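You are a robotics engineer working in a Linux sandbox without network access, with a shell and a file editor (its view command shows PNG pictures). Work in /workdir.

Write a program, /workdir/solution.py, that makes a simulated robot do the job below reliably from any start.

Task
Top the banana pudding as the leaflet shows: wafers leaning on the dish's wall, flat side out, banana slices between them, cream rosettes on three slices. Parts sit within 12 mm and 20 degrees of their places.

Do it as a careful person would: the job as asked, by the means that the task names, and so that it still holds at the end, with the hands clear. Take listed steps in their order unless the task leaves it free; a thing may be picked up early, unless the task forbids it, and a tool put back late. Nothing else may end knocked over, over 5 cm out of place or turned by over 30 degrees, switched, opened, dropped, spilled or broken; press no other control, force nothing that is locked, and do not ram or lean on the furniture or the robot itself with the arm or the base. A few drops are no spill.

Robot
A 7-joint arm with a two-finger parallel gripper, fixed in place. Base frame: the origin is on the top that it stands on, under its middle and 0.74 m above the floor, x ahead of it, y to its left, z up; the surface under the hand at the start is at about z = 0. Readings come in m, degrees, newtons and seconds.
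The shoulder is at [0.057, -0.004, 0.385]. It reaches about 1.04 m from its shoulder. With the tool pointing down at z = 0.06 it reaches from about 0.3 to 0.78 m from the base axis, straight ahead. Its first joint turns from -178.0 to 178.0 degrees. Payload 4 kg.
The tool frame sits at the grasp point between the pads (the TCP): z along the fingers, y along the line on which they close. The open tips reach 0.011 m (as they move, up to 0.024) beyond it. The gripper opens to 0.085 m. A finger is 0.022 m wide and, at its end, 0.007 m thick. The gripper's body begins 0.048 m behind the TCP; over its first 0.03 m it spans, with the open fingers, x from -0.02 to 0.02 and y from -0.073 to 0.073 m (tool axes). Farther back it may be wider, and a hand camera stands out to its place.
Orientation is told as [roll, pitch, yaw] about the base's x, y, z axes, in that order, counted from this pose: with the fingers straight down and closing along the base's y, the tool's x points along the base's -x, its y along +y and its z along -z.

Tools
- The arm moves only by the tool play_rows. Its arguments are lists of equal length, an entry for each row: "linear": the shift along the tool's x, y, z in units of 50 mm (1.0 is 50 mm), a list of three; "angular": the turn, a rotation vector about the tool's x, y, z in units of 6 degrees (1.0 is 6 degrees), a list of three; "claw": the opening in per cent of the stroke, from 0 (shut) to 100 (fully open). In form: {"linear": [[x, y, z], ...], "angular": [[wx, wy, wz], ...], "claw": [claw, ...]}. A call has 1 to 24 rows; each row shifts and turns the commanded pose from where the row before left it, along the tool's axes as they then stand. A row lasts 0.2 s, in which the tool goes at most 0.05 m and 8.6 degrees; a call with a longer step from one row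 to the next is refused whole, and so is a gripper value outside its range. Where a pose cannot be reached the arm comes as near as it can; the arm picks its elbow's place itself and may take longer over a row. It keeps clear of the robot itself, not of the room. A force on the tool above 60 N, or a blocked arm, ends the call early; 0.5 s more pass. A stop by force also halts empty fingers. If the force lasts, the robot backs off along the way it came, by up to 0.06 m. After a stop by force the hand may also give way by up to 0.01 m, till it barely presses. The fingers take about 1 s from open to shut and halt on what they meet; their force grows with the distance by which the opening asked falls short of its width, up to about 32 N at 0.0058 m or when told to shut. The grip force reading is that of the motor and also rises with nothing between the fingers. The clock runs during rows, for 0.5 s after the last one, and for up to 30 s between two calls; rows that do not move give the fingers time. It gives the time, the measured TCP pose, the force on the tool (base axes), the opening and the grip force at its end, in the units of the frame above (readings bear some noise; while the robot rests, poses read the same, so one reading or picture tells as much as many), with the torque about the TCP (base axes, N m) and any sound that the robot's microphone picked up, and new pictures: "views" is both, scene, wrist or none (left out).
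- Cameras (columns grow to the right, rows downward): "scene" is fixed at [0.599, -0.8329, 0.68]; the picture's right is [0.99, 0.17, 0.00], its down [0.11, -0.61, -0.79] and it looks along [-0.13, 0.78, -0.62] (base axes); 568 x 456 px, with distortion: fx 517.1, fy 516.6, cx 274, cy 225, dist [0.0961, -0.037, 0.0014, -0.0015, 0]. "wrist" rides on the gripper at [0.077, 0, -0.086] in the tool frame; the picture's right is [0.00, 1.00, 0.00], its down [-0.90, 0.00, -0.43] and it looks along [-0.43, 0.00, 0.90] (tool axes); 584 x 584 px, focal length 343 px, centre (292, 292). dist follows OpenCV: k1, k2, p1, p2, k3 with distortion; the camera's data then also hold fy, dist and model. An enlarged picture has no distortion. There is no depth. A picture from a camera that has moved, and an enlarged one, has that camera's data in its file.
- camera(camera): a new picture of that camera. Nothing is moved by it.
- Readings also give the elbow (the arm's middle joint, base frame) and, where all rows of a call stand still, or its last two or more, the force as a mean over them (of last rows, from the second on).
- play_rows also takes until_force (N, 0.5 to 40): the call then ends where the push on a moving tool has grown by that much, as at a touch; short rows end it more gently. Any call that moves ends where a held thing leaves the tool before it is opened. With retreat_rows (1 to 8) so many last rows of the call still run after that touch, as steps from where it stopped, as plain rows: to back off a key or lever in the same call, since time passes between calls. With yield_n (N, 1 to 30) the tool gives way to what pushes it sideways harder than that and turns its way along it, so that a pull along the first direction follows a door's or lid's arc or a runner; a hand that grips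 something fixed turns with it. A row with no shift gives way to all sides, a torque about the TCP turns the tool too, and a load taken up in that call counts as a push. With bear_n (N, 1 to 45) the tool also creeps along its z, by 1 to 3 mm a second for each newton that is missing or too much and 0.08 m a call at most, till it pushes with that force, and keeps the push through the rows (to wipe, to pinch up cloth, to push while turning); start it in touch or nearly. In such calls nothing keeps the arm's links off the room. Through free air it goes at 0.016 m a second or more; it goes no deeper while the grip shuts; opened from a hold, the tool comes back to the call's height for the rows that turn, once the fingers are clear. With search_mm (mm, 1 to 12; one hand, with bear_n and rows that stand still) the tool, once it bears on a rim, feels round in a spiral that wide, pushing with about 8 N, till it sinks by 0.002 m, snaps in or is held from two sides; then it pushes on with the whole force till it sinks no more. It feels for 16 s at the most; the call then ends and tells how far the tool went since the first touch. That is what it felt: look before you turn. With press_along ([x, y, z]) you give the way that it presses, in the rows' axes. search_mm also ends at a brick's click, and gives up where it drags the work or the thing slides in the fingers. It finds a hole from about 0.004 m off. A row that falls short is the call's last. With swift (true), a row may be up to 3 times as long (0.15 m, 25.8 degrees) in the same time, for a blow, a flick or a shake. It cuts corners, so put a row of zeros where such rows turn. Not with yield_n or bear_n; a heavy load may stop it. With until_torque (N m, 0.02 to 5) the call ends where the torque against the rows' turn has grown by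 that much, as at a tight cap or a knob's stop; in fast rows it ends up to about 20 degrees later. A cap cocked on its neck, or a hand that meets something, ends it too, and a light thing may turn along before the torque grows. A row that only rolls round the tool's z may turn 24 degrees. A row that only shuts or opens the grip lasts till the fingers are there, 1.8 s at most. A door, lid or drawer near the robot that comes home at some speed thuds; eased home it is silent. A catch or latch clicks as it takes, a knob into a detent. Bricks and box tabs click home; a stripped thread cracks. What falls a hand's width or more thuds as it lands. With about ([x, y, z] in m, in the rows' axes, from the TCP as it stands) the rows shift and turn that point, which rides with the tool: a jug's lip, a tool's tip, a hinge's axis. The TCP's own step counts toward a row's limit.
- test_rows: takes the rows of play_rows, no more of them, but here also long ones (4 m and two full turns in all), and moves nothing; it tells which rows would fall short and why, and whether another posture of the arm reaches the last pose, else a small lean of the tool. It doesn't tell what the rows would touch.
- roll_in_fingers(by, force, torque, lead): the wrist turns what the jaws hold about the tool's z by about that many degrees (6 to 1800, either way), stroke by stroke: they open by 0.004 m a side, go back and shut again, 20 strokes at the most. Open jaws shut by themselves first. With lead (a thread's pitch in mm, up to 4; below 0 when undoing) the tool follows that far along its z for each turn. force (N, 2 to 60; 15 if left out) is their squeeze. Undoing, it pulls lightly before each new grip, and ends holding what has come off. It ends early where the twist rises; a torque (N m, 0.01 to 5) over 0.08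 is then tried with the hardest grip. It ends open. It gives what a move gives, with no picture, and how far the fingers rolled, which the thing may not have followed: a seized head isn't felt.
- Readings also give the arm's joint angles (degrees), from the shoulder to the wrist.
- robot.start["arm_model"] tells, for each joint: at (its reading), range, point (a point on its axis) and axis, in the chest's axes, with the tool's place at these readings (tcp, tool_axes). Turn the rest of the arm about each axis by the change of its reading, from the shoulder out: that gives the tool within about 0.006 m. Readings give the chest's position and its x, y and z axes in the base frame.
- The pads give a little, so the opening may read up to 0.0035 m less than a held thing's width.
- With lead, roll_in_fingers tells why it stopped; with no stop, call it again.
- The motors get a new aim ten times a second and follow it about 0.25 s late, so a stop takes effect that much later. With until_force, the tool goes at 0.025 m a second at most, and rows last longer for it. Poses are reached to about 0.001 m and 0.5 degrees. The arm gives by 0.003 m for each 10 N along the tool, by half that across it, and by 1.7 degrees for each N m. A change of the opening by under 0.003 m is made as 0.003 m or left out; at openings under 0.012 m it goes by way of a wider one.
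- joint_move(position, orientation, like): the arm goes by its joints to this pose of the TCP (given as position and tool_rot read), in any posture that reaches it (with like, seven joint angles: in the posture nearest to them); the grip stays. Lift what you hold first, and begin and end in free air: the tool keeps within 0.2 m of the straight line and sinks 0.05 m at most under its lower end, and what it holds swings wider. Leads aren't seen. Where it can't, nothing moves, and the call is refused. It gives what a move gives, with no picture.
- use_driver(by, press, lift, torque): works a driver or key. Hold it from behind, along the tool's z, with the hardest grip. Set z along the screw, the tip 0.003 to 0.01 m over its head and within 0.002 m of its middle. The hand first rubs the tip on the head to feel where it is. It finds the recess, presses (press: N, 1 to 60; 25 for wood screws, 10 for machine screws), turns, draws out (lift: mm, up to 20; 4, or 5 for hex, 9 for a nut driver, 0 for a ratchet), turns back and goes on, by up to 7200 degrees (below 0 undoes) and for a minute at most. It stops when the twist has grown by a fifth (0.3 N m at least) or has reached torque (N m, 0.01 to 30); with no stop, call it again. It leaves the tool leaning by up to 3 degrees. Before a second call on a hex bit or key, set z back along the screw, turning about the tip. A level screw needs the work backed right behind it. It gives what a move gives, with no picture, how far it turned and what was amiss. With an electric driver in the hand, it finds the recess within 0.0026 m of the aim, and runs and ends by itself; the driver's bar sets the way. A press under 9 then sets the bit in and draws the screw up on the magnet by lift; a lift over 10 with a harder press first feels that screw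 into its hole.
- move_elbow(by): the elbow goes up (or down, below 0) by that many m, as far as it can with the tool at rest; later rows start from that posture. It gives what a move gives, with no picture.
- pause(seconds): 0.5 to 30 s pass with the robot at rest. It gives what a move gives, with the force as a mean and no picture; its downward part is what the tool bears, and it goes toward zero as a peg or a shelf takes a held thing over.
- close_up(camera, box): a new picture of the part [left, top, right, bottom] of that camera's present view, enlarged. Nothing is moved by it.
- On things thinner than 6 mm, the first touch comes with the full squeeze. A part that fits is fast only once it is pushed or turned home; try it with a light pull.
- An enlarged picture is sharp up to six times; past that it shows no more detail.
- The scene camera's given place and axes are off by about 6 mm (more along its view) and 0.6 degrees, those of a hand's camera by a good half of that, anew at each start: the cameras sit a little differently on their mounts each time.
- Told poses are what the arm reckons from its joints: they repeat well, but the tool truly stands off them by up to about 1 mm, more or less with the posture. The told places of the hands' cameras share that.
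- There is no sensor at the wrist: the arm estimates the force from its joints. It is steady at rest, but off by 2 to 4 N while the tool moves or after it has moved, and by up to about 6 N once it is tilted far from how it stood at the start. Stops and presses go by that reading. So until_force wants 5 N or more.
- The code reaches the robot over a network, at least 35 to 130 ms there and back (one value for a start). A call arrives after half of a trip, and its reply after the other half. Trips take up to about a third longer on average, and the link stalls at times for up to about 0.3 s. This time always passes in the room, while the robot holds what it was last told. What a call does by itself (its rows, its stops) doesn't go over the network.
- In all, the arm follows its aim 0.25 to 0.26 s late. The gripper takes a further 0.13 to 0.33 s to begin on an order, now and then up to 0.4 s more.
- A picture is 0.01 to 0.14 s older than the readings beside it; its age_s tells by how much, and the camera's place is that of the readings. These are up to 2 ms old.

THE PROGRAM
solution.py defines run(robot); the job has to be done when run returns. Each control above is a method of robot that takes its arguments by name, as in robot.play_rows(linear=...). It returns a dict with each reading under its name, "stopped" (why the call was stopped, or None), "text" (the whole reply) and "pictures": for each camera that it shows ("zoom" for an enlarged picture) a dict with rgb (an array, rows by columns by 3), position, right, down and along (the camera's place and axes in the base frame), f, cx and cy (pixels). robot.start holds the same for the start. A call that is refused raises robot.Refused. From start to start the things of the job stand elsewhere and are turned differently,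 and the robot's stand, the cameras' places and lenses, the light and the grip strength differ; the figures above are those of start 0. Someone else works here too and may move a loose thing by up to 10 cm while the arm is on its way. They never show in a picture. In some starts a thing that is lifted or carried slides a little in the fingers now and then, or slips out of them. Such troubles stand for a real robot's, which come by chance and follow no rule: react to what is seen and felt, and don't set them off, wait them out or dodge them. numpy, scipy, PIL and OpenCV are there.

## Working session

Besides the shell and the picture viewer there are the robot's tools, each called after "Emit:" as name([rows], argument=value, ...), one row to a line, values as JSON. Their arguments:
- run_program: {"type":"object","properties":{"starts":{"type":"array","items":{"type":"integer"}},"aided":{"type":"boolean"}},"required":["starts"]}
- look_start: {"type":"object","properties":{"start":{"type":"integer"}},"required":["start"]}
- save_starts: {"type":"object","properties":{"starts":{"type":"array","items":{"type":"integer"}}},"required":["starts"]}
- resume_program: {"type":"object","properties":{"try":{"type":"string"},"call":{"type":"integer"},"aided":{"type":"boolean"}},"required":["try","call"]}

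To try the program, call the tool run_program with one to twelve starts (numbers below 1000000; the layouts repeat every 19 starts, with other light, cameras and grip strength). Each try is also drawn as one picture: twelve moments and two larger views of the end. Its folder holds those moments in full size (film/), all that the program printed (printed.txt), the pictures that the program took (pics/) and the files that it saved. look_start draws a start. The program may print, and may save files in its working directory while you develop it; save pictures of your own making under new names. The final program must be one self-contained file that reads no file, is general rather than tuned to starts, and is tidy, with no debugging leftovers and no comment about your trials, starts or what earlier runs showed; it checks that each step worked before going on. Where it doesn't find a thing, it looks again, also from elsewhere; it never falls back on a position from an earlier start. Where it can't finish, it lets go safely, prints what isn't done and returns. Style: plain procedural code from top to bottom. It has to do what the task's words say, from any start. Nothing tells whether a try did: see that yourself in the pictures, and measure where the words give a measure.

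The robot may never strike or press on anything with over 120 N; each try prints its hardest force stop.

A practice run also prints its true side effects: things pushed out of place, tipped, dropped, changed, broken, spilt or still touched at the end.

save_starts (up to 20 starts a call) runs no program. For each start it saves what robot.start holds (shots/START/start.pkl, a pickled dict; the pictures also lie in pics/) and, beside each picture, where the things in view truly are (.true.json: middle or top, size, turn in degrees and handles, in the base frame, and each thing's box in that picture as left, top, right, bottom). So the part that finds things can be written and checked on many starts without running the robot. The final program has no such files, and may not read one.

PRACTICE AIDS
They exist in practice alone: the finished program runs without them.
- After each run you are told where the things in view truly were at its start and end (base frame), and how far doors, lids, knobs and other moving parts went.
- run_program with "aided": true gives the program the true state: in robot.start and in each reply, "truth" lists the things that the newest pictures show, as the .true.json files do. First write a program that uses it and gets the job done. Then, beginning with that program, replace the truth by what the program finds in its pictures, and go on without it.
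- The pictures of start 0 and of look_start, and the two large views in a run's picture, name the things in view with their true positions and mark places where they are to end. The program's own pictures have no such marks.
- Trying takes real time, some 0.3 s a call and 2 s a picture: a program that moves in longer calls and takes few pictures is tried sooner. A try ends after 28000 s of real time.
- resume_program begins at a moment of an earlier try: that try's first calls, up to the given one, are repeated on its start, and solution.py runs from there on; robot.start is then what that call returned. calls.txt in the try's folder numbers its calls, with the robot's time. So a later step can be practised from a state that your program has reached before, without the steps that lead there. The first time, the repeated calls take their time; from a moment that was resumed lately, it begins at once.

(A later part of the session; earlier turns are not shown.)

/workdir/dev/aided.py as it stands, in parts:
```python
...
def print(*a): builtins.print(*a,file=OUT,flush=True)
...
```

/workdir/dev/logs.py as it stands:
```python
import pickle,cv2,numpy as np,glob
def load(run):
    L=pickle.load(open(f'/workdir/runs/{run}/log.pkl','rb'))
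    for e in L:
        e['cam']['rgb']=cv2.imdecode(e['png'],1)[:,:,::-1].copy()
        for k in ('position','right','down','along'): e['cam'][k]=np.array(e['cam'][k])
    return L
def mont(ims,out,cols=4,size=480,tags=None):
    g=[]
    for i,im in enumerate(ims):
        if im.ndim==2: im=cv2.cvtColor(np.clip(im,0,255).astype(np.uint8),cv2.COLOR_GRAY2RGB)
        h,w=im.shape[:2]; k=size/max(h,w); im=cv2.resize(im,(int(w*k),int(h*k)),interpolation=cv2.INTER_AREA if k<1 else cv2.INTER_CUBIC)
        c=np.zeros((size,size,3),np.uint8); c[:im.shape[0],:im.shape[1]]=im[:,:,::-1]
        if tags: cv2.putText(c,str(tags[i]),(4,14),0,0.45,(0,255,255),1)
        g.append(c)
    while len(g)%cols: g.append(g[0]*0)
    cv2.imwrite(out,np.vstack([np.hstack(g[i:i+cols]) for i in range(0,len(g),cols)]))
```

```bash
cd /workdir; cat > dev/v1.py <<'E'
import cv2
import numpy as np
from scipy.optimize import least_squares
from scipy.spatial.transform import Rotation
UP = np.array([0.0, 0.0, 1.0])
BOARD_Z, PUDDING_Z, RIM_Z = 0.016, 0.046, 0.066
def turn(axis, degrees):
    return Rotation.from_rotvec(np.radians(degrees) * np.array(axis, float)).as_matrix()
def prepare(picture):
    rgb = np.asarray(picture["rgb"], np.float32)
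    smooth = np.log(cv2.GaussianBlur(rgb, (0, 0), 0.8) + 4)
    return {"rgb": rgb, "warm": smooth[..., 0] - smooth[..., 2], "red": smooth[..., 0] - smooth[..., 1], "light": np.exp(smooth.mean(2)),
            "place": np.array(picture["position"], float),
            "axes": np.array([picture["right"], picture["down"], picture["along"]], float).T,
            "f": float(picture["f"]), "centre": np.array([picture["cx"], picture["cy"]], float)}
def remount(view, mount):
    return dict(view, place=view["place"] + view["axes"] @ mount[:3], axes=view["axes"] @ Rotation.from_rotvec(mount[3:]).as_matrix())
def project(view, points):
    local = (points - view["place"]) @ view["axes"]
    return view["f"] * local[..., :2] / local[..., 2:] + view["centre"]
def on_plane(view, pixels, z):
    flat = (np.asarray(pixels, float) - view["centre"]) / view["f"]
    rays = flat @ view["axes"][:, :2].T + view["axes"][:, 2]
    return view["place"] + rays * (z - view["place"][2]) / np.minimum(rays[..., 2:], -1e-3)
def sample(image, pixels):
    grid = pixels.astype(np.float32).reshape(len(pixels), -1, 2)
    values = cv2.remap(image, grid[..., 0], grid[..., 1], cv2.INTER_LINEAR, borderMode=cv2.BORDER_REPLICATE)
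    return values.reshape(pixels.shape[:-1] + image.shape[2:])
def from_dish(dish, local):
    return np.asarray(local, float) @ turn(UP, dish[2]).T + [dish[0], dish[1], 0.0]
def rounded_outline(half_u, half_v, radius, z):
    points, normals = [], []
    for quarter in range(4):
        a, b = (half_u, half_v) if quarter % 2 == 0 else (half_v, half_u)
        side = [([a, t, z], [1, 0, 0]) for t in np.linspace(radius - b, b - radius, 30)]
        arc = [([a - radius + radius * np.cos(t), b - radius + radius * np.sin(t), z], [np.cos(t), np.sin(t), 0]) for t in np.linspace(0.2, 1.37, 5)]
        for point, normal in side + arc:
            points.append(turn(UP, 90 * quarter) @ point); normals.append(turn(UP, 90 * quarter) @ normal)
    return np.array(points), np.array(normals)
def blobs(mask, least):
    mask = cv2.morphologyEx(mask.astype(np.uint8), cv2.MORPH_OPEN, np.ones((3, 3), np.uint8))
    contours = cv2.findContours(mask, cv2.RETR_EXTERNAL, cv2.CHAIN_APPROX_NONE)[0]
    return [c[:, 0] for c in contours if cv2.contourArea(c) >= least]
def spot_dish(view):
    yellow = (view["warm"] > 0.33) & (view["red"] < 0.3 * view["warm"]) & (view["light"] > 50)
    around = rounded_outline(0.125, 0.1, 0.03, 0.04)[0]
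    best, best_score = None, 0.4
    for contour in blobs(yellow, 500):
        flat = on_plane(view, contour, PUDDING_Z)[:, :2].astype(np.float32)
        (x, y), (length, width), yaw = cv2.minAreaRect(flat * 1000)
        if length < width:
            length, width, yaw = width, length, yaw + 90
        dish = np.array([x / 1000, y / 1000, yaw])
        if np.dot(turn(UP, yaw)[:2, 1], dish[:2]) < 0:
            dish[2] += 180
        blue = np.mean(sample(view["warm"], project(view, from_dish(dish, around))) < -0.15)
        score = blue - max(0, abs(length - 168) - 20) / 60 - max(0, abs(width - 117) - 20) / 60
        if score > best_score:
            best, best_score = dish, score
    return best
def rim_edges(view, dish, reach, RIM):
    points, normals = RIM
    pixels = project(view, from_dish(dish, points))
    along = project(view, from_dish(dish, points + 0.001 * np.cross(UP, normals))) - pixels
    out = np.c_[-along[:, 1], along[:, 0]] / np.linalg.norm(along, axis=1, keepdims=True)
    steps = np.arange(-reach - 3, reach + 3.1, 0.5)
    grid = pixels[:, None] + out[:, None] * steps[:, None]
    level, warm = sample(view["rgb"][..., 0], grid), sample(view["warm"], grid)
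    drop = level[:, 4:-8] - level[:, 8:-4]
    valid = (warm[:, 12:] < -0.15) & (warm[:, :-12] > -0.15) & (warm[:, :-12] < 0.6) & (level[:, :-12] > 70)
    rows, peak = np.arange(len(points)), np.argmax(drop * valid, axis=1).clip(2, drop.shape[1] - 3)
    near = peak[:, None] + np.arange(-2, 3)
    weight = np.maximum(drop[rows[:, None], near] - 0.5 * drop[rows, peak][:, None], 1e-6)
    found = pixels + out * ((steps[near + 6] * weight).sum(1) / weight.sum(1))[:, None]
    good = valid[rows, peak] & (drop[rows, peak] > 15) & (found > 3).all(1) & (found < np.array(level.shape[:0] + view["warm"].shape[::-1]) - 4).all(1)
    return good, found[good], out[good]
E
cat > dev/t1.py <<'E'
import sys,glob,pickle; sys.path.insert(0,'dev')
from logs import *
from v1 import *
np.set_printoptions(precision=2,suppress=True,linewidth=200)
for i in range(19):
    s=pickle.load(open(f'shots/{i}/start.pkl','rb')); d=spot_dish(prepare(s['pictures']['scene'])); print(i,None if d is None else d*[1000,1000,1],end='; ')
print()
for r in sorted(glob.glob('runs/014*'))+['runs/012_start7','runs/012_start9','runs/012_start2']:
    L=load(r[5:]); t=[t for e in L for t in e['truth'] or [] if 'dish' in t['name']][0]
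    V=[prepare(e['cam']) for e in L if e['tag'] in('survey0','survey1','survey2','check 0 wafer','carry 0 wafer','carry 6 slice')]
    d=spot_dish(V[0]); x=np.r_[d,np.zeros(6),0.1,0.075,0.018,0.066,0]; d0=d.copy()
    for reach in (14,6,3):
        RIM=rounded_outline(*x[9:13]); E=[rim_edges(remount(v,x[3:9]),x[:3],reach,RIM) for v in V]
        def res(x):
            P=from_dish(x[:3],rounded_outline(*x[9:13])[0])
            return np.concatenate([((project(remount(v,x[3:9]),P[g])-f)*o).sum(1)+x[13] for v,(g,f,o) in zip(V,E)]+[[(x[12]-0.066)*1e4]])
        s=least_squares(res,x,loss='cauchy',f_scale=0.5,x_scale=np.r_[.001,.001,.3,[.001]*3,[.003]*3,[.001]*4,.3]); x=s.x
    print(r[9:],(d0-np.r_[t['centre'][:2],t['yaw']])*[1000,1000,1],(x[:3]-np.r_[t['centre'][:2],t['yaw']])*[1000,1000,1],x[3:6]*1000,np.degrees(x[6:9]),x[9:13]*1000,'%.2f'%x[13],[int(e[0].sum()) for e in E],'%.2f'%np.median(np.abs(s.fun)))
E
python3 dev/t1.py
```

```text
0 [531.26 -59.38 314.7 ]; 1 [526.83 -87.85 315.41]; 2 [519.44 -71.28 314.8 ]; 3 [544.89 -67.8  315.22]; 4 [533.03 -73.33 315.11]; 5 [ 544.04 -103.21  315.5 ]; 6 [540.75 -86.12 315.11]; 7 [480.54 275.39   0.1 ]; 8 [ 557.21 -100.04  315.93]; 9 [392.85 319.64   0.07]; 10 [486.04 272.81 359.93]; 11 [548.86 -79.32 315.08]; 12 [529.8  -77.71 315.06]; 13 [529.28 -58.07 314.73]; 14 [522.21 -80.6  315.42]; 15 [533.7  -48.53 314.76]; 16 [545.53 -67.49 314.48]; 17 [ 559.16 -100.46  314.77]; 18 [ 557.95 -124.26  315.39]; 
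start1 [ -1.6   -2.24 360.24] [  0.21  -0.28 359.73] [-0.12  2.26  0.13] [ 0.41 -0.49  0.36] [99.21 74.37 17.79 65.43] 0.55 [137, 140, 140, 98, 113, 63] 0.13
start22 [  6.46  -8.11 360.13] [ -3.22   1.94 359.67] [ 1.94  2.15 -1.55] [-0.4  -0.03  0.52] [94.9  74.04 17.48 61.57] 0.56 [102, 102, 103, 59, 73, 42] 0.19
start23 [ -2.56  -6.7  359.51] [ -0.33  -0.85 359.79] [-1.38 -0.17 -2.87] [-0.1   0.23 -0.1 ] [100.43  75.47  18.45  64.37] -0.19 [140, 140, 140, 98, 114, 66] 0.14
start25 [ -1.02   0.72 360.12] [  0.63  -0.   360.14] [ 0.07 -3.44  0.77] [-0.34 -0.09 -0.13] [99.02 74.27 17.61 64.53] 0.86 [140, 140, 140, 101, 116, 60] 0.12
start27 [ -0.48  -0.5  360.29] [  0.43   0.54 359.77] [-0.35  0.36 -1.07] [ 0.13 -0.25  0.46] [100.9   75.89  18.81  66.  ] -0.74 [140, 140, 140, 100, 114, 64] 0.09
start29 [  1.97  -1.63 359.97] [  0.69   0.06 359.87] [1.29 1.57 2.8 ] [ 0.23 -0.55  0.12] [100.5   75.46  18.46  65.97] -0.01 [140, 140, 140, 100, 114, 53] 0.23
start31 [ -0.39   2.27 360.01] [ -0.73  -0.53 359.84] [ 0.11 -0.23 -4.15] [0.24 0.41 0.31] [100.35  75.31  18.38  64.57] 0.02 [140, 140, 140, 100, 115, 71] 0.15
start32 [  2.54   0.57 359.99] [ -1.38   0.46 360.06] [1.65 3.02 1.36] [0.2  0.27 0.08] [100.36  75.42  18.61  65.98] -0.47 [140, 140, 140, 100, 114, 58] 0.14
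start34 [  1.2   -3.41 359.89] [ -0.24  -0.92 360.07] [-1.17  1.96  4.73] [-0.02  0.17 -0.23] [99.48 74.66 17.9  65.99] 0.32 [140, 140, 140, 99, 114, 54] 0.13
start36 [  1.54   0.23 360.17] [  0.29  -1.16 360.2 ] [ 2.75 -2.09 -1.24] [-0.35 -0.08 -0.19] [99.26 74.47 17.64 66.  ] 0.91 [140, 140, 140, 100, 115, 60] 0.13
start7 [-0.82  4.82  0.07] [ 0.59 -0.72 -0.04] [ 3.86 -4.05  1.65] [-0.21  0.44  0.16] [99.81 74.92 18.29 63.16] -0.07 [140, 140, 140, 103, 117, 61] 0.13
start9 [  4.43  -0.21 359.5 ] [  1.01  -0.49 360.14] [0.83 2.45 7.4 ] [ 0.14  0.09 -0.74] [99.82 74.87 18.14 64.51] 0.17 [140, 140, 140, 99, 113, 51] 0.10
start2 [  0.29   3.43 360.04] [  0.1    0.19 359.99] [ 2.28 -1.91 -0.16] [ 0.15  0.06 -0.09] [99.87 74.9  18.29 63.92] 0.14 [140, 140, 140, 99, 115, 67] 0.13
```

```bash
cd /workdir; cat > dev/t1.py <<'E'
import sys,glob,pickle; sys.path.insert(0,'dev')
from logs import *
from v1 import *
np.set_printoptions(precision=2,suppress=True,linewidth=200)
CAL={}
for r in sorted(glob.glob('runs/014*'))+['runs/012_start7','runs/012_start9','runs/012_start2']:
    L=load(r[5:]); t=[t for e in L for t in e['truth'] or [] if 'dish' in t['name']][0]
    V=[prepare(e['cam']) for e in L if e['tag'] in('survey0','survey1','survey2','check 0 wafer','carry 0 wafer','carry 6 slice')]
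    d=spot_dish(V[0]); x=np.r_[d,np.zeros(6),0.018,0.066,0]; d0=d.copy()
    for reach in (24,12,6,3):
        RIM=rounded_outline(0.1,0.075,*x[9:11]); E=[rim_edges(remount(v,x[3:9]),x[:3],reach,RIM) for v in V]
        def res(x):
            P=from_dish(x[:3],rounded_outline(0.1,0.075,*x[9:11])[0])
            return np.concatenate([((project(remount(v,x[3:9]),P[g])-f)*o).sum(1)+x[11] for v,(g,f,o) in zip(V,E)])
        s=least_squares(res,x,loss='soft_l1',f_scale=reach/10,x_scale=np.r_[.001,.001,.3,[.001]*3,[.003]*3,[.001]*2,.3]); x=s.x
    print(r[9:],(x[:3]-np.r_[t['centre'][:2],t['yaw']])*[1000,1000,1],x[3:6]*1000,np.degrees(x[6:9]),x[9:11]*1000,'%.2f'%x[11],[int(e[0].sum()) for e in E],'%.2f'%np.median(np.abs(s.fun)))
    CAL[r[5:]]=x
pickle.dump(CAL,open('tmp/cal.pkl','wb'))
E
time python3 dev/t1.py
```

```text
start1 [  0.15  -0.22 359.73] [-0.18  2.17 -0.8 ] [ 0.37 -0.48  0.36] [18.32 65.56] -0.07 [137, 140, 140, 98, 113, 64] 0.15
start22 [ -0.77  -0.58 359.67] [ 2.23  2.33 -5.58] [-0.61 -0.08  0.46] [18.29 63.73] 0.05 [140, 140, 140, 97, 112, 62] 0.22
start23 [ -0.31  -0.85 359.74] [-1.26 -0.25 -2.34] [-0.11  0.2  -0.05] [18.03 64.16] 0.31 [140, 140, 140, 98, 115, 66] 0.15
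start25 [  0.54   0.08 360.14] [ 0.12 -3.63 -0.4 ] [-0.4  -0.1  -0.14] [18.24 64.66] 0.18 [140, 140, 140, 102, 116, 62] 0.16
start27 [  0.46   0.51 359.72] [-0.2   0.3   0.03] [ 0.14 -0.29  0.49] [18.08 65.66] 0.19 [140, 140, 140, 100, 114, 63] 0.12
start29 [  0.75   0.07 359.83] [1.4  0.14 6.36] [ 0.23 -0.58  0.13] [18.08 62.59] 0.43 [140, 140, 140, 100, 114, 53] 0.22
start31 [ -0.72  -0.55 359.84] [ 0.1  -0.24 -3.6 ] [0.26 0.42 0.3 ] [18.13 64.43] 0.29 [140, 140, 140, 100, 115, 70] 0.12
start32 [ -1.38   0.46 360.05] [1.7  2.72 2.27] [0.19 0.26 0.08] [18.29 65.34] -0.04 [140, 140, 140, 100, 114, 58] 0.15
start34 [ -0.29  -0.88 360.07] [-1.19  1.64  4.35] [-0.09  0.18 -0.24] [18.18 65.72] 0.04 [140, 140, 140, 99, 114, 54] 0.17
start36 [  0.22  -1.11 360.25] [ 2.76 -2.29 -2.16] [-0.42 -0.07 -0.23] [18.06 66.09] 0.43 [140, 140, 140, 100, 114, 62] 0.15
start7 [ 0.55 -0.72 -0.04] [ 3.88 -4.19  1.41] [-0.25  0.43  0.15] [18.36 63.15] -0.14 [140, 140, 140, 103, 117, 62] 0.12
start9 [  0.99  -0.49 360.14] [0.88 2.37 7.22] [ 0.12  0.08 -0.75] [18.25 64.47] 0.06 [140, 140, 140, 99, 113, 51] 0.13
start2 [  0.09   0.2  359.99] [ 2.29 -1.92 -0.29] [ 0.14  0.06 -0.09] [18.38 63.93] 0.04 [140, 140, 140, 99, 115, 67] 0.15
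real	0m17.766s
user	0m17.540s
sys	0m0.248s
```

```bash
cd /workdir; cat > dev/t2.py <<'E'
import sys,glob,pickle; sys.path.insert(0,'dev')
from logs import *
from v1 import *
CAL=pickle.load(open('tmp/cal.pkl','rb')); out=[]; keys=set()
for r in list(CAL)+['012_start1']:
    L=load(r); x=CAL.get(r,CAL['014_start1']); best=[]
    for e in L:
        if e['tag']!='scene' and e['tag']!='lost': keys|=set(e['cam'])
        if e['tag'].split()[0] not in('hover','survey3','survey4','survey','lift'): continue
        v=remount(prepare(e['cam']),x[3:9])
        g=np.stack(np.meshgrid(np.r_[-0.36:-0.12:0.004,0.14:0.36:0.004],np.r_[-0.12:0.12:0.004],[0.016]),-1).reshape(-1,3)
        P=from_dish(x[:3],g)
        for t in e['truth']: P=P[np.linalg.norm((P-t['centre'])[:,:2],axis=1)>0.045]
        px=project(v,P); px=px[(px[:,0]>5)&(px[:,0]<579)&(px[:,1]>5)&(px[:,1]<315)]
        w=sample(v['warm'],px); best.append((np.percentile(w,90),np.median(w),e['tag'],e['cam']['rgb'],v['warm']))
    best.sort(key=lambda b:-b[0]); print(r,[(round(float(b[0]),2),round(float(b[1]),2),b[2]) for b in best[:3]]); out.append(best[0]+(r,))
print(keys)
out.sort(key=lambda b:-b[0]); out=out[:6]
mont([b[3] for b in out]+[(b[4]+0.6)*200 for b in out],'tmp/a.png',6,330,[b[5]+b[2] for b in out]*2)
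E
python3 dev/t2.py
```

```text
014_start1 [(0.14, -0.3, 'hover 5 wafer'), (0.12, -0.3, 'lift 5 wafer'), (-0.0, -0.32, 'hover 4 wafer')]
014_start22 [(0.16, -0.39, 'hover 5 wafer'), (0.15, -0.4, 'lift 5 wafer'), (-0.21, -0.41, 'hover 4 wafer')]
014_start23 [(0.12, -0.44, 'hover 5 wafer'), (0.08, -0.44, 'lift 5 wafer'), (-0.12, -0.44, 'hover 4 wafer')]
014_start25 [(0.15, -0.39, 'hover 5 wafer'), (0.14, -0.4, 'lift 5 wafer'), (-0.21, -0.4, 'hover 4 wafer')]
014_start27 [(0.01, -0.48, 'hover 5 wafer'), (-0.02, -0.48, 'lift 5 wafer'), (-0.32, -0.48, 'hover 4 wafer')]
014_start29 [(0.1, -0.47, 'hover 5 wafer'), (0.08, -0.48, 'lift 5 wafer'), (-0.14, -0.47, 'hover 4 wafer')]
014_start31 [(0.03, -0.5, 'hover 5 wafer'), (0.0, -0.5, 'lift 5 wafer'), (-0.32, -0.52, 'hover 4 wafer')]
014_start32 [(0.14, -0.43, 'hover 5 wafer'), (0.12, -0.44, 'lift 5 wafer'), (-0.08, -0.44, 'hover 4 wafer')]
014_start34 [(0.05, -0.46, 'lift 5 wafer'), (0.05, -0.46, 'hover 5 wafer'), (-0.18, -0.48, 'hover 4 wafer')]
014_start36 [(-0.0, -0.56, 'hover 5 wafer'), (-0.17, -0.57, 'lift 5 wafer'), (-0.32, -0.56, 'hover 4 wafer')]
012_start7 [(0.03, -0.51, 'hover 5 wafer'), (0.02, -0.51, 'lift 5 wafer'), (-0.35, -0.52, 'hover 4 wafer')]
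012_start9 [(-0.15, -0.43, 'hover 4 wafer'), (-0.2, -0.42, 'lift 5 wafer'), (-0.21, -0.42, 'hover 5 wafer')]
012_start2 [(0.06, -0.43, 'lift 5 wafer'), (0.02, -0.42, 'hover 5 wafer'), (-0.21, -0.45, 'hover 4 wafer')]
012_start1 [(0.14, -0.3, 'lift 5 wafer'), (0.14, -0.3, 'hover 5 wafer'), (-0.03, -0.32, 'hover 4 wafer')]
{'rgb', 'f', 'along', 'down', 'position', 'age_s', 'cy', 'right', 'cx'}
```

View /workdir/tmp/a.png

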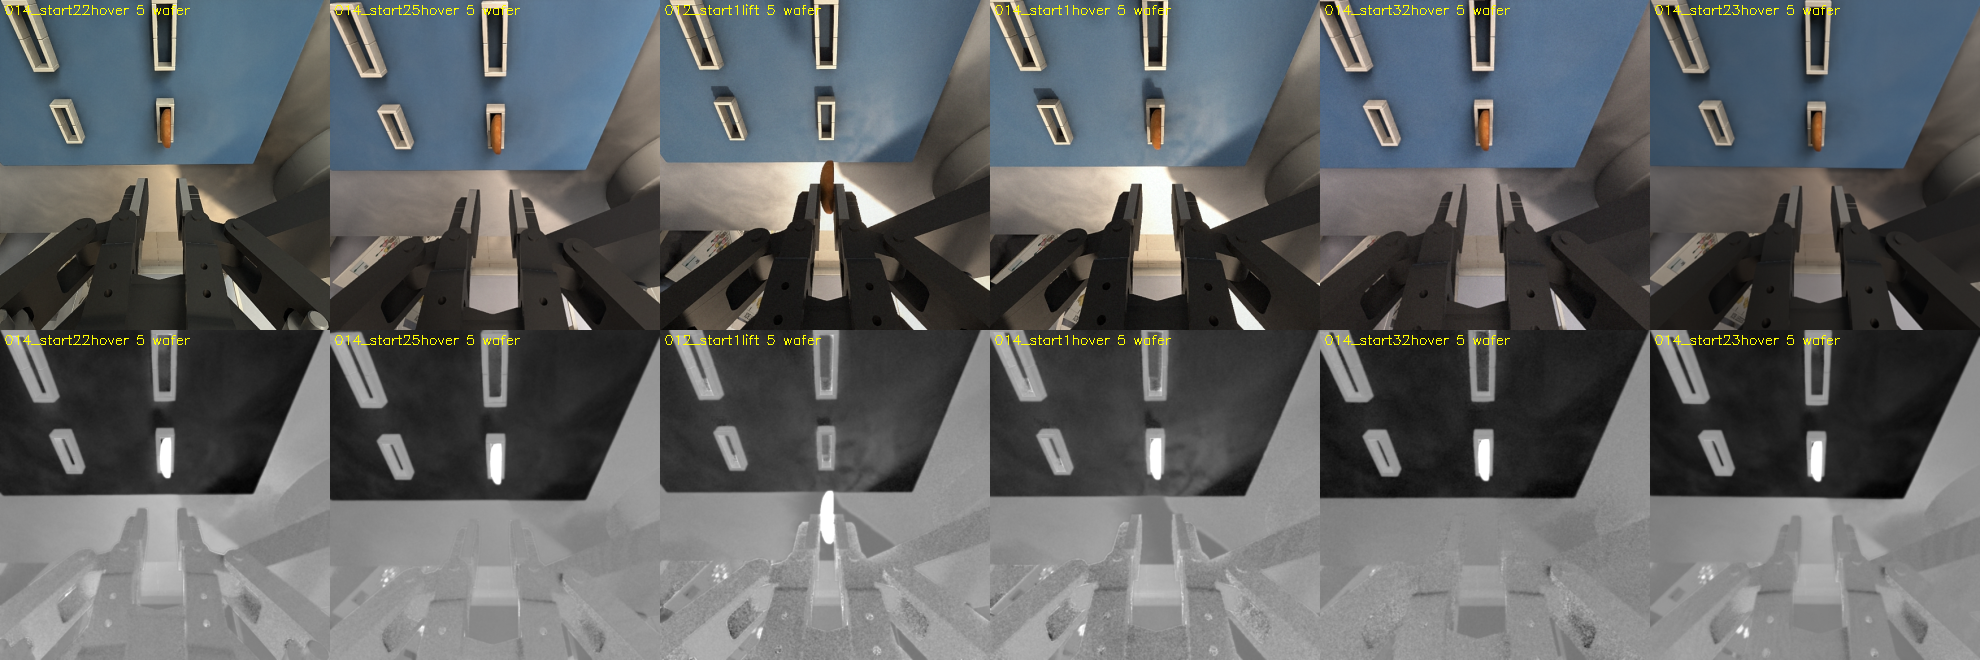

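```bash
cd /workdir; grep -A7 -E '^(1 wafer|7 slice|8 slice)' runs/014_start22/out.txt | cut -c1-200; sed -n '1,3p;160,178p' runs/014_start22/calls.txt;  python3 - <<'E'
import sys,glob; sys.path.insert(0,'dev')
from logs import *
L=load('014_start22')
sel=[e for e in L if e['tag'] in('lift 0 wafer','lift 1 wafer','carry 1 wafer','lift 6 slice','lift 7 slice','carry 7 slice','lift 13 rosette','carry 13 rosette')]
mont([e['cam']['rgb'][230:430,192:392] for e in sel],'tmp/a.png',4,400,[e['tag'] for e in sel])
for e in sel: print(e['tag'],e['r']['time'],e['r']['gripper_width'],e['r']['grasp_force'])
E
```

```text
1 wafer t=42.8 [0.389 0.141 0.034] tilt 0
  grip 8.5 -> 9.6/2.53
  STOP t=51.6 stopped in row 4: the held thing left the tool; the commanded pose is now the measured one [0.3893, 0.1408, 0.1142] [40.9, 38.8, 25.0, 124.4, -39.9, 24.6, -29.0] 0.0088 0.5 []
  lifted  (array([-0.4, -1.2, 34.2]), 90) 0.0088 0.5
  in hand [ 0.4 -0.5 34.2] expected [ 0.  0. 31.] 90 0.0088 0.5 []
  placed (array([ 0., 65., 65.]), 62)
2 wafer t=61.3 [0.336 0.194 0.034] tilt 0
  grip 8.5 -> 8.4/11.80
--
7 slice t=169.3 [ 0.662 -0.225  0.022] tilt 0
  grip 28.9 -> 29.1/0.32
  STOP t=181.0 stopped in row 1: the held thing left the tool; the commanded pose is now the measured one [0.6627, -0.2256, 0.0417] [-12.6, 69.3, 19.3, 58.4, -21.9, 55.7, 12.0] 0.0284 0.1 []
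  grip 28.8 -> 28.4/0.10
  grip 28.7 -> 28.4/0.10
  grip 28.6 -> 28.4/0.05
  grip 28.5 -> 28.4/0.03
  grip 28.4 -> 28.4/0.05
--
8 slice t=216.0 [ 0.693 -0.269  0.022] tilt 0
  grip 28.9 -> 28.8/0.88
  lifted  (array([-0.4, -0.3, 20.1]), 0) 0.0288 0.7
  in hand [ 1.4 -0.5 19.5] expected [ 0.   0.  19.5] 0 0.0288 0.5 []
  placed (array([-0., 22., 52.]), 0)
9 slice t=235.6 [ 0.657 -0.322  0.022] tilt 0
  grip 28.9 -> 29.1/0.55
  lifted  (array([ 0. , -0.3, 20.1]), 0) 0.0291 1.0
1 1.3 s play_rows
2 8.1 s joint_move
3 9.7 s play_rows
160 174.1 s play_rows
161 175.5 s play_rows
162 176.2 s play_rows
163 177.0 s play_rows
164 177.7 s play_rows
165 178.9 s play_rows
166 181.0 s play_rows
167 181.7 s play_rows
168 182.5 s play_rows
169 183.2 s play_rows
170 184.4 s play_rows
171 185.5 s play_rows
172 186.3 s play_rows
173 187.0 s play_rows
174 187.8 s play_rows
175 188.9 s play_rows
176 189.9 s play_rows
177 190.6 s play_rows
178 191.4 s play_rows
lift 0 wafer 33.3 0.0092 2.4
lift 1 wafer 51.6 0.0088 0.5
carry 1 wafer 51.6 0.0088 0.5
lift 6 slice 161.5 0.0291 0.6
lift 7 slice 213.1 0.0384 0.0
carry 7 slice 215.1 0.0384 0.0
lift 13 rosette 318.3 0.0248 6.0
carry 13 rosette 320.6 0.0248 6.6
```

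View /workdir/tmp/a.png

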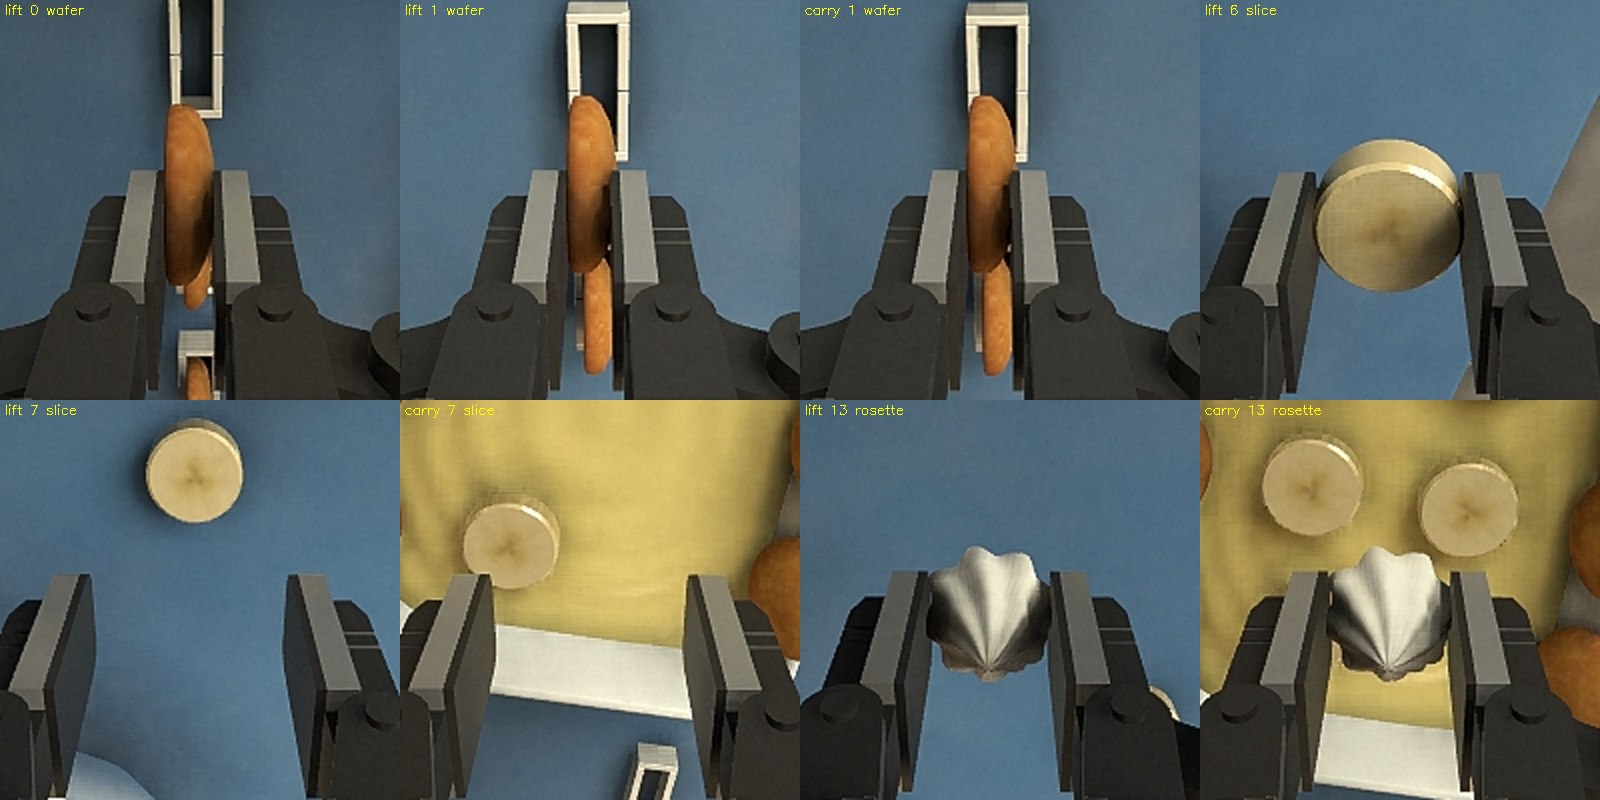

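```bash
cd /workdir; grep -A14 -E '^(7 slice)' runs/014_start22/out.txt | cut -c1-160; echo; cat runs/014_*/out.txt | grep -E 'grip [0-9]\.[0-9] ' | awk '{printf "%s>%s  ",$2,$4}'; echo; echo; cat runs/014_*/out.txt | grep -E 'grip 2[0-9]\.[0-9] ' | awk '{printf "%s>%s  ",$2,$4}'
```

```text
7 slice t=169.3 [ 0.662 -0.225  0.022] tilt 0
  grip 28.9 -> 29.1/0.32
  STOP t=181.0 stopped in row 1: the held thing left the tool; the commanded pose is now the measured one [0.6627, -0.2256, 0.0417] [-12.6, 69.3, 19.3, 58.4, -2
  grip 28.8 -> 28.4/0.10
  grip 28.7 -> 28.4/0.10
  grip 28.6 -> 28.4/0.05
  grip 28.5 -> 28.4/0.03
  grip 28.4 -> 28.4/0.05
  grip 28.3 -> 28.4/0.08
  grip 28.2 -> 28.4/0.05
  lifted  (array([ 0.4,  0. , 99. ]), 0) 0.0384 0.0
  in hand [-21.7 -27.1  97.7] expected [ 0.   0.  19.5] 0 0.0384 0.0 []
  LOST [(array([-51.,  22.,  52.]), 0), (array([262., -88.,  22.]), 0), (array([ 319., -100.,   22.]), 0), (array([197., -16.,  22.]), 0), (array([250., -25.,  
  LOST [(array([-51.,  22.,  52.]), 0), (array([262., -88.,  22.]), 0), (array([ 319., -100.,   22.]), 0), (array([197., -16.,  22.]), 0), (array([250., -25.,  
8 slice t=216.0 [ 0.693 -0.269  0.022] tilt 0

8.5>8.8/3.17  8.5>9.2/3.35  8.5>9.5/0.03  8.4>9.2/0.55  8.3>9.2/1.65  8.5>9.2/2.63  8.5>9.2/2.83  8.5>9.2/2.47  8.5>9.2/2.15  8.5>9.6/2.53  8.5>8.4/11.80  8.5>9.6/1.23  8.4>9.6/1.43  8.3>9.6/1.40  8.2>9.2/4.30  8.5>8.8/3.03  8.5>9.2/3.22  8.5>9.3/2.70  8.5>8.7/3.90  8.5>8.7/4.40  8.5>9.3/0.08  8.4>8.7/0.68  8.3>8.7/2.92  8.5>9.3/0.08  8.4>9.3/1.12  8.3>9.3/2.58  8.5>9.3/3.97  8.5>9.2/0.40  8.4>9.2/1.67  8.5>9.2/2.25  8.5>9.2/3.30  8.5>9.2/2.95  8.5>9.2/3.18  8.5>9.2/3.38  8.5>9.1/1.82  8.5>9.1/3.10  8.5>9.1/2.95  8.5>8.8/3.80  8.5>8.8/3.62  8.5>9.6/0.05  8.4>9.1/0.88  8.3>9.1/2.20  8.5>9.2/0.68  8.4>8.9/2.55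  8.5>8.9/3.05  8.5>9.2/0.03  8.4>9.2/1.65  8.5>9.2/3.30  8.5>9.2/3.22  8.5>9.2/0.90  8.4>9.2/1.90  8.5>9.4/1.60  8.5>9.4/1.95  8.5>9.4/2.75  8.5>9.4/2.80  8.5>9.4/3.00  8.5>9.4/2.45  8.5>9.2/0.05  8.4>8.8/1.68  8.5>9.2/2.33  8.5>8.8/2.57  8.5>9.2/2.98  8.5>9.2/2.42  8.5>9.2/2.88  8.5>9.2/1.60  8.5>9.2/2.88  8.5>9.2/3.68  8.5>8.8/3.07  8.5>9.5/0.10  8.4>9.2/0.45  8.3>9.2/1.90  8.5>9.2/3.42  8.5>9.3/2.25  8.5>9.3/2.65  8.5>9.3/3.20  8.5>9.3/3.87  8.5>9.3/3.12  8.5>9.3/3.48  

28.9>29.2/0.45  28.8>29.2/0.77  28.9>29.6/0.68  28.9>29.6/0.47  28.8>28.9/0.48  28.7>29.2/0.82  28.9>29.2/0.45  28.8>29.2/0.30  28.7>29.6/0.33  28.6>28.9/0.93  28.9>28.9/0.73  28.9>29.2/0.70  28.9>29.1/0.62  28.9>29.1/0.32  28.8>28.4/0.10  28.7>28.4/0.10  28.6>28.4/0.05  28.5>28.4/0.03  28.4>28.4/0.05  28.3>28.4/0.08  28.2>28.4/0.05  28.9>28.8/0.88  28.9>29.1/0.55  28.9>29.1/0.47  28.8>29.6/0.40  28.7>28.8/0.70  28.9>28.8/0.65  28.9>28.7/0.85  28.9>29.3/0.80  28.9>29.3/0.55  28.9>29.3/0.68  28.9>29.6/0.40  28.8>28.7/0.60  28.9>28.7/0.80  28.9>29.1/0.50  28.9>29.1/0.40  28.8>29.7/0.55  28.9>28.8/0.70  28.9>29.1/0.53  28.9>29.1/0.60  28.9>29.1/0.25  28.8>29.1/0.38  28.7>28.8/0.78  28.9>29.1/0.68  28.9>29.6/0.43  28.8>29.6/0.60  28.9>28.8/0.40  28.8>28.8/0.53  28.9>29.1/0.62  28.9>29.1/0.35  28.8>29.6/0.57  28.9>29.1/0.03  28.8>29.1/0.03  28.7>28.8/0.62  28.9>29.2/0.20  28.8>29.6/0.38  28.7>28.9/0.70  28.9>28.9/0.70  28.9>29.2/0.45  28.8>29.2/0.53  28.9>29.2/0.35  28.8>29.6/0.38  28.7>28.9/0.43  28.6>28.9/0.70  28.9>29.2/0.38  28.8>29.2/0.72  28.9>29.6/0.80  28.9>29.3/0.38  28.8>29.6/0.75  28.9>29.6/0.45  28.8>28.9/0.72  28.9>29.3/0.35  28.8>29.3/0.58  28.9>29.6/0.47  28.8>28.9/0.43  28.7>29.3/0.57  28.9>29.3/0.57  28.9>29.6/0.40  28.8>29.6/0.53  28.9>29.2/0.53  28.9>29.5/0.65  28.9>29.5/0.42  28.8>29.2/0.70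  28.9>29.2/0.75  28.9>29.5/0.80  28.9>29.5/0.03  28.8>28.8/0.75  28.9>29.2/0.65  28.9>29.2/0.75  28.9>29.6/0.40  28.8>28.7/0.57  28.9>28.7/0.55  28.9>29.2/0.47  28.8>29.2/0.50  28.9>29.6/0.68  28.9>28.8/0.60  28.9>29.1/0.53  28.9>29.1/0.38  28.8>29.1/0.10  28.7>29.1/0.00  28.6>28.5/0.88  28.9>29.4/0.42  28.8>28.8/0.78  28.9>29.1/0.58  28.9>29.1/0.98  
```

```bash
cd /workdir; cat > dev/v2.py <<'E'
from v1 import *
COMPASS = np.array([[np.cos(a), np.sin(a)] for a in np.radians(np.arange(0, 360, 15))])
def lathe(profile):
    ring = np.radians(np.arange(0, 360, 10))
    points = np.array([[r * np.cos(a), r * np.sin(a), z] for r, z in profile for a in ring]) / 1000
    return points - [0, 0, points[:, 2].max() / 2]
PROFILE={"wafer": [(17.5, 0), (18.5, 2), (17.5, 4.7), (14.5, 7.2), (10, 8.9), (5, 9.8), (0, 10.1)],
          "slice": [(14.5, 0), (15, 1), (15, 10), (14, 11)],
          "rosette": [(11, 0), (12.5, 3), (11.5, 9), (7, 17), (0, 24)]}
SHAPES = {k:lathe(p) for k,p in PROFILE.items()}
def resting(kind, x, y, yaw, tilt, floor):
    axes = turn(UP, yaw) @ turn([0, 1, 0], tilt)
    points = SHAPES[kind] @ axes.T
    centre = np.array([x, y, floor - points[:, 2].min()])
    return centre, axes[:, 2], points + centre
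def outline_misfit(view, contour, points):
    reach = (project(view, points) @ COMPASS.T).max(0) - (contour @ COMPASS.T).max(0) - 0.3
    return reach * ((points.mean(0) - view["place"]) @ view["axes"][:, 2]) / view["f"] * 1000
def masks(view, kind):
    warm, red, light = view["warm"], view["red"], view["light"]
    if kind == "wafer":
        return [(warm > 0.7) & (red > 0.3) & (light > 12)]
    if kind == "slice":
        return [(warm > level) & (light > 30) for level in (0.0, 0.15)]
    return [(warm > level) & (light > 40) for level in (-0.2, -0.08)]
E
cat > dev/t3.py <<'E'
import sys,glob,pickle; sys.path.insert(0,'dev')
from logs import *
import v2
from v2 import *
np.set_printoptions(precision=2,suppress=True,linewidth=200)
CAL=pickle.load(open('tmp/cal.pkl','rb')); DATA=[]
for r in CAL:
    L=load(r); x=CAL[r].copy()
    V=[prepare(e['cam']) for e in L if e['tag'] in('survey0','survey1','survey2','check 0 wafer','carry 0 wafer','carry 6 slice')]
    RIM=rounded_outline(0.1,0.075,0.0182,0.065); x=x[:9]
    for reach in (4,3):
        E=[rim_edges(remount(v,x[3:9]),x[:3],reach,RIM) for v in V]
        def res(x):
            P=from_dish(x[:3],RIM[0])
            return np.concatenate([((project(remount(v,x[3:9]),P[g])-f)*o).sum(1)+0.1 for v,(g,f,o) in zip(V,E)])
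        x=least_squares(res,x,loss='soft_l1',f_scale=0.3,x_scale=np.r_[.001,.001,.3,[.001]*3,[.003]*3]).x
    CAL[r]=x
    for e in L:
        if not e['tag'].startswith('hover'): continue
        kind=e['tag'].split()[2]; v=remount(prepare(e['cam']),x[3:9]); p=np.array(e['r']['position'])
        ts=[t for t in e['truth'] if kind in t['name'] and t['centre'][2]<0.04]
        t=min(ts,key=lambda t:np.linalg.norm((t['centre']-p)[:2])); P=np.array(t['centre']); px=project(v,P)
        cs=[[c for c in blobs(m,100) if cv2.pointPolygonTest(c,(float(px[0]),float(px[1])),False)>0] for m in masks(v,kind)]
        side=np.sign(turn(UP,x[2])[:2,1]@(P[:2]-x[:2]))
        DATA.append(dict(r=r,kind=kind,view={k:v[k] for k in('place','axes','f','centre')},P=P,cs=[c[0] for c in cs if c],yaw=x[2]-90*side))
pickle.dump(DATA,open('tmp/data.pkl','wb')); pickle.dump(CAL,open('tmp/cal2.pkl','wb'))
for kind in SHAPES:
  for m in range(2 if kind!='wafer' else 1):
    out=[]
    for d in DATA:
        if d['kind']!=kind or len(d['cs'])<=m: continue
        c=d['cs'][m]
        if kind=='wafer':
            s=least_squares(lambda q:outline_misfit(d['view'],c,resting(kind,*q,90,0.016)[2]),np.r_[d['P'][:2],d['yaw']],x_scale=[.001,.001,2],loss='soft_l1',f_scale=0.5)
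            s2=least_squares(lambda q:outline_misfit(d['view'],c,resting(kind,*q,90,0.016)[2]),np.r_[d['P'][:2],d['yaw']+180],x_scale=[.001,.001,2],loss='soft_l1',f_scale=0.5)
            out.append(np.r_[turn(UP,d['yaw'])[:2,:2].T@(s.x[:2]-d['P'][:2])*1000,np.std(s.fun),s.fun.mean(),s.x[2]-d['yaw'],np.sqrt(np.mean(s2.fun**2)/np.mean(s.fun**2))])
        else:
            s=least_squares(lambda q:outline_misfit(d['view'],c,resting(kind,*q,0,0,0.016)[2]),d['P'][:2],x_scale=.001,loss='soft_l1',f_scale=0.5)
            out.append(np.r_[d['view']['axes'][:2,:2].T@(s.x[:2]-d['P'][:2])*1000,np.std(s.fun),s.fun.mean()])
    out=np.array(out); print(kind,m,len(out),'mean',out.mean(0),'std',out.std(0),'min',out.min(0),'max',out.max(0))
E
time python3 dev/t3.py
```

```text
wafer 0 78 mean [ 0.42 -0.24  0.46 -0.62 -0.39  1.67] std [0.64 1.39 0.09 0.15 0.62 0.24] min [-1.73 -2.31  0.36 -0.99 -1.5   1.01] max [ 1.81  2.09  0.96 -0.23  0.9   2.22]
slice 0 78 mean [ 0.33  0.14  0.32 -0.34] std [0.7  0.56 0.05 0.18] min [-1.16 -1.18  0.18 -0.66] max [1.54 1.94 0.44 0.  ]
slice 1 78 mean [0.2  0.24 0.33 0.07] std [0.7  0.57 0.05 0.22] min [-1.25 -1.02  0.21 -0.27] max [1.49 1.99 0.43 0.58]
rosette 0 39 mean [ 0.49 -0.02  0.47 -1.51] std [0.84 0.67 0.14 0.23] min [-1.42 -1.12  0.24 -2.15] max [ 2.02  1.76  0.9  -1.09]
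rosette 1 39 mean [ 0.5   0.3   0.39 -1.03] std [0.85 0.65 0.06 0.28] min [-1.41 -0.71  0.28 -1.57] max [ 2.1   1.88  0.59 -0.56]
real	0m11.403s
user	0m11.140s
sys	0m0.333s
```

```bash
cd /workdir; cat > dev/t4.py <<'E'
import sys,glob,pickle; sys.path.insert(0,'dev')
from logs import *
from v2 import *
np.set_printoptions(precision=2,suppress=True,linewidth=220)
DATA=pickle.load(open('tmp/data.pkl','rb'))
for kind in SHAPES:
    D=[d for d in DATA if d['kind']==kind]; p0=np.array(PROFILE[kind],float)
    def res(p):
        p=p.reshape(-1,2); ring=np.radians(np.arange(0,360,10))
        pts=np.array([[r*np.cos(a),r*np.sin(a),z-p0[-1,1]/2] for r,z in p for a in ring])/1000; out=[]
        for d in D:
            c=np.r_[d['P'][:2],{'wafer':0.0345,'slice':0.0215,'rosette':0.028}[kind]]
            A=turn(UP,d['yaw'])@turn([0,1,0],90) if kind=='wafer' else np.eye(3)
            out.append(outline_misfit(d['view'],d['cs'][-1],pts@A.T+c))
        res.m=np.array(out)
        return np.r_[np.concatenate(out),(p-p0).ravel()*1.5]
    res(p0.ravel()); print(kind,res.m.mean(0))
    s=least_squares(res,p0.ravel()); res(s.x); print(s.x.reshape(-1,2).round(1).tolist(),res.m.mean(0))
E
python3 dev/t4.py
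```

```text
wafer [ 0.14 -0.26 -0.14  0.07 -0.11 -0.03  0.32  0.01 -0.05  0.09 -0.05 -0.11  0.21 -0.44 -1.   -1.44 -1.81 -1.76 -1.39 -1.9  -2.04 -1.76 -1.49 -1.05]
[[18.3, 0.3], [19.3, 2.7], [18.6, 5.2], [15.2, 8.3], [11.6, 9.5], [5.0, 9.7], [0.0, 9.8]] [-0.13  0.21  0.59  0.85  0.8   0.75  1.13  0.79  0.86  0.88  0.68  0.36 -0.03  0.04 -0.26 -0.64 -0.87 -0.96 -0.57 -1.1  -1.11 -0.96 -0.76 -0.58]
slice [-0.22 -0.4  -0.28 -0.05 -0.07  0.03  0.29 -0.01 -0.08 -0.03 -0.2  -0.24 -0.04 -0.16  0.58  1.08  0.9   0.58  0.57  0.1  -0.    0.07 -0.11 -0.41]
[[14.4, 0.6], [14.7, 1.9], [15.4, 9.1], [14.0, 11.5]] [ 0.09 -0.17 -0.13  0.02 -0.05  0.02  0.26 -0.02 -0.06  0.04 -0.06 -0.02  0.27  0.06  0.27  0.66  0.44  0.12  0.12 -0.36 -0.47 -0.36 -0.44 -0.25]
rosette [-1.18 -1.5  -1.79 -1.73 -1.42 -1.43 -1.17 -1.1  -1.49 -1.44 -1.18 -1.27 -0.59 -0.24 -0.35 -0.12 -0.06 -0.47 -0.34 -0.79 -1.29 -1.09 -1.15 -1.44]
[[11.0, 0.3], [13.3, 4.0], [13.0, 9.2], [7.0, 17.3], [0.0, 24.3]] [-0.32 -0.3  -0.38 -0.3   0.   -0.01  0.25  0.31 -0.07 -0.    0.24 -0.02  0.28  0.57  0.39  0.56  0.58  0.14  0.25 -0.18 -0.66 -0.41 -0.41 -0.64]
```

```bash
cd /workdir; cat > dev/t5.py <<'E'
import sys,glob,pickle; sys.path.insert(0,'dev')
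from logs import *
from v2 import *
CAL=pickle.load(open('tmp/cal2.pkl','rb')); ims=[]
for r in ['014_start1','014_start31','012_start2','014_start32']:
    L=load(r); x=CAL[r]
    for tag in ('hover 0 wafer','hover 5 wafer','carry 4 wafer','check 5 wafer'):
        e=[e for e in L if e['tag']==tag][0]; v=remount(prepare(e['cam']),x[3:9]); p=np.array(e['r']['position'])
        t=min([t for t in e['truth'] if 'wafer' in t['name']],key=lambda t:np.linalg.norm((t['centre']-p)[:2])); P=np.array(t['centre']); u,w=project(v,P).round().astype(int)
        crop=lambda a:cv2.resize(a[w-60:w+60,u-60:u+60],None,fx=4,fy=4,interpolation=cv2.INTER_CUBIC)
        im=crop(e['cam']['rgb']).copy()
        for th,col in((0.3,(0,255,0)),(0.38,(0,0,255))):
            cs=cv2.findContours((crop(v['red'])>th).astype(np.uint8),cv2.RETR_EXTERNAL,cv2.CHAIN_APPROX_NONE)[0]; cv2.drawContours(im,cs,-1,col,1)
        ims.append(im)
mont(ims,'tmp/a.png',4,440)
E
python3 dev/t5.py
```

```text
(no output)
```

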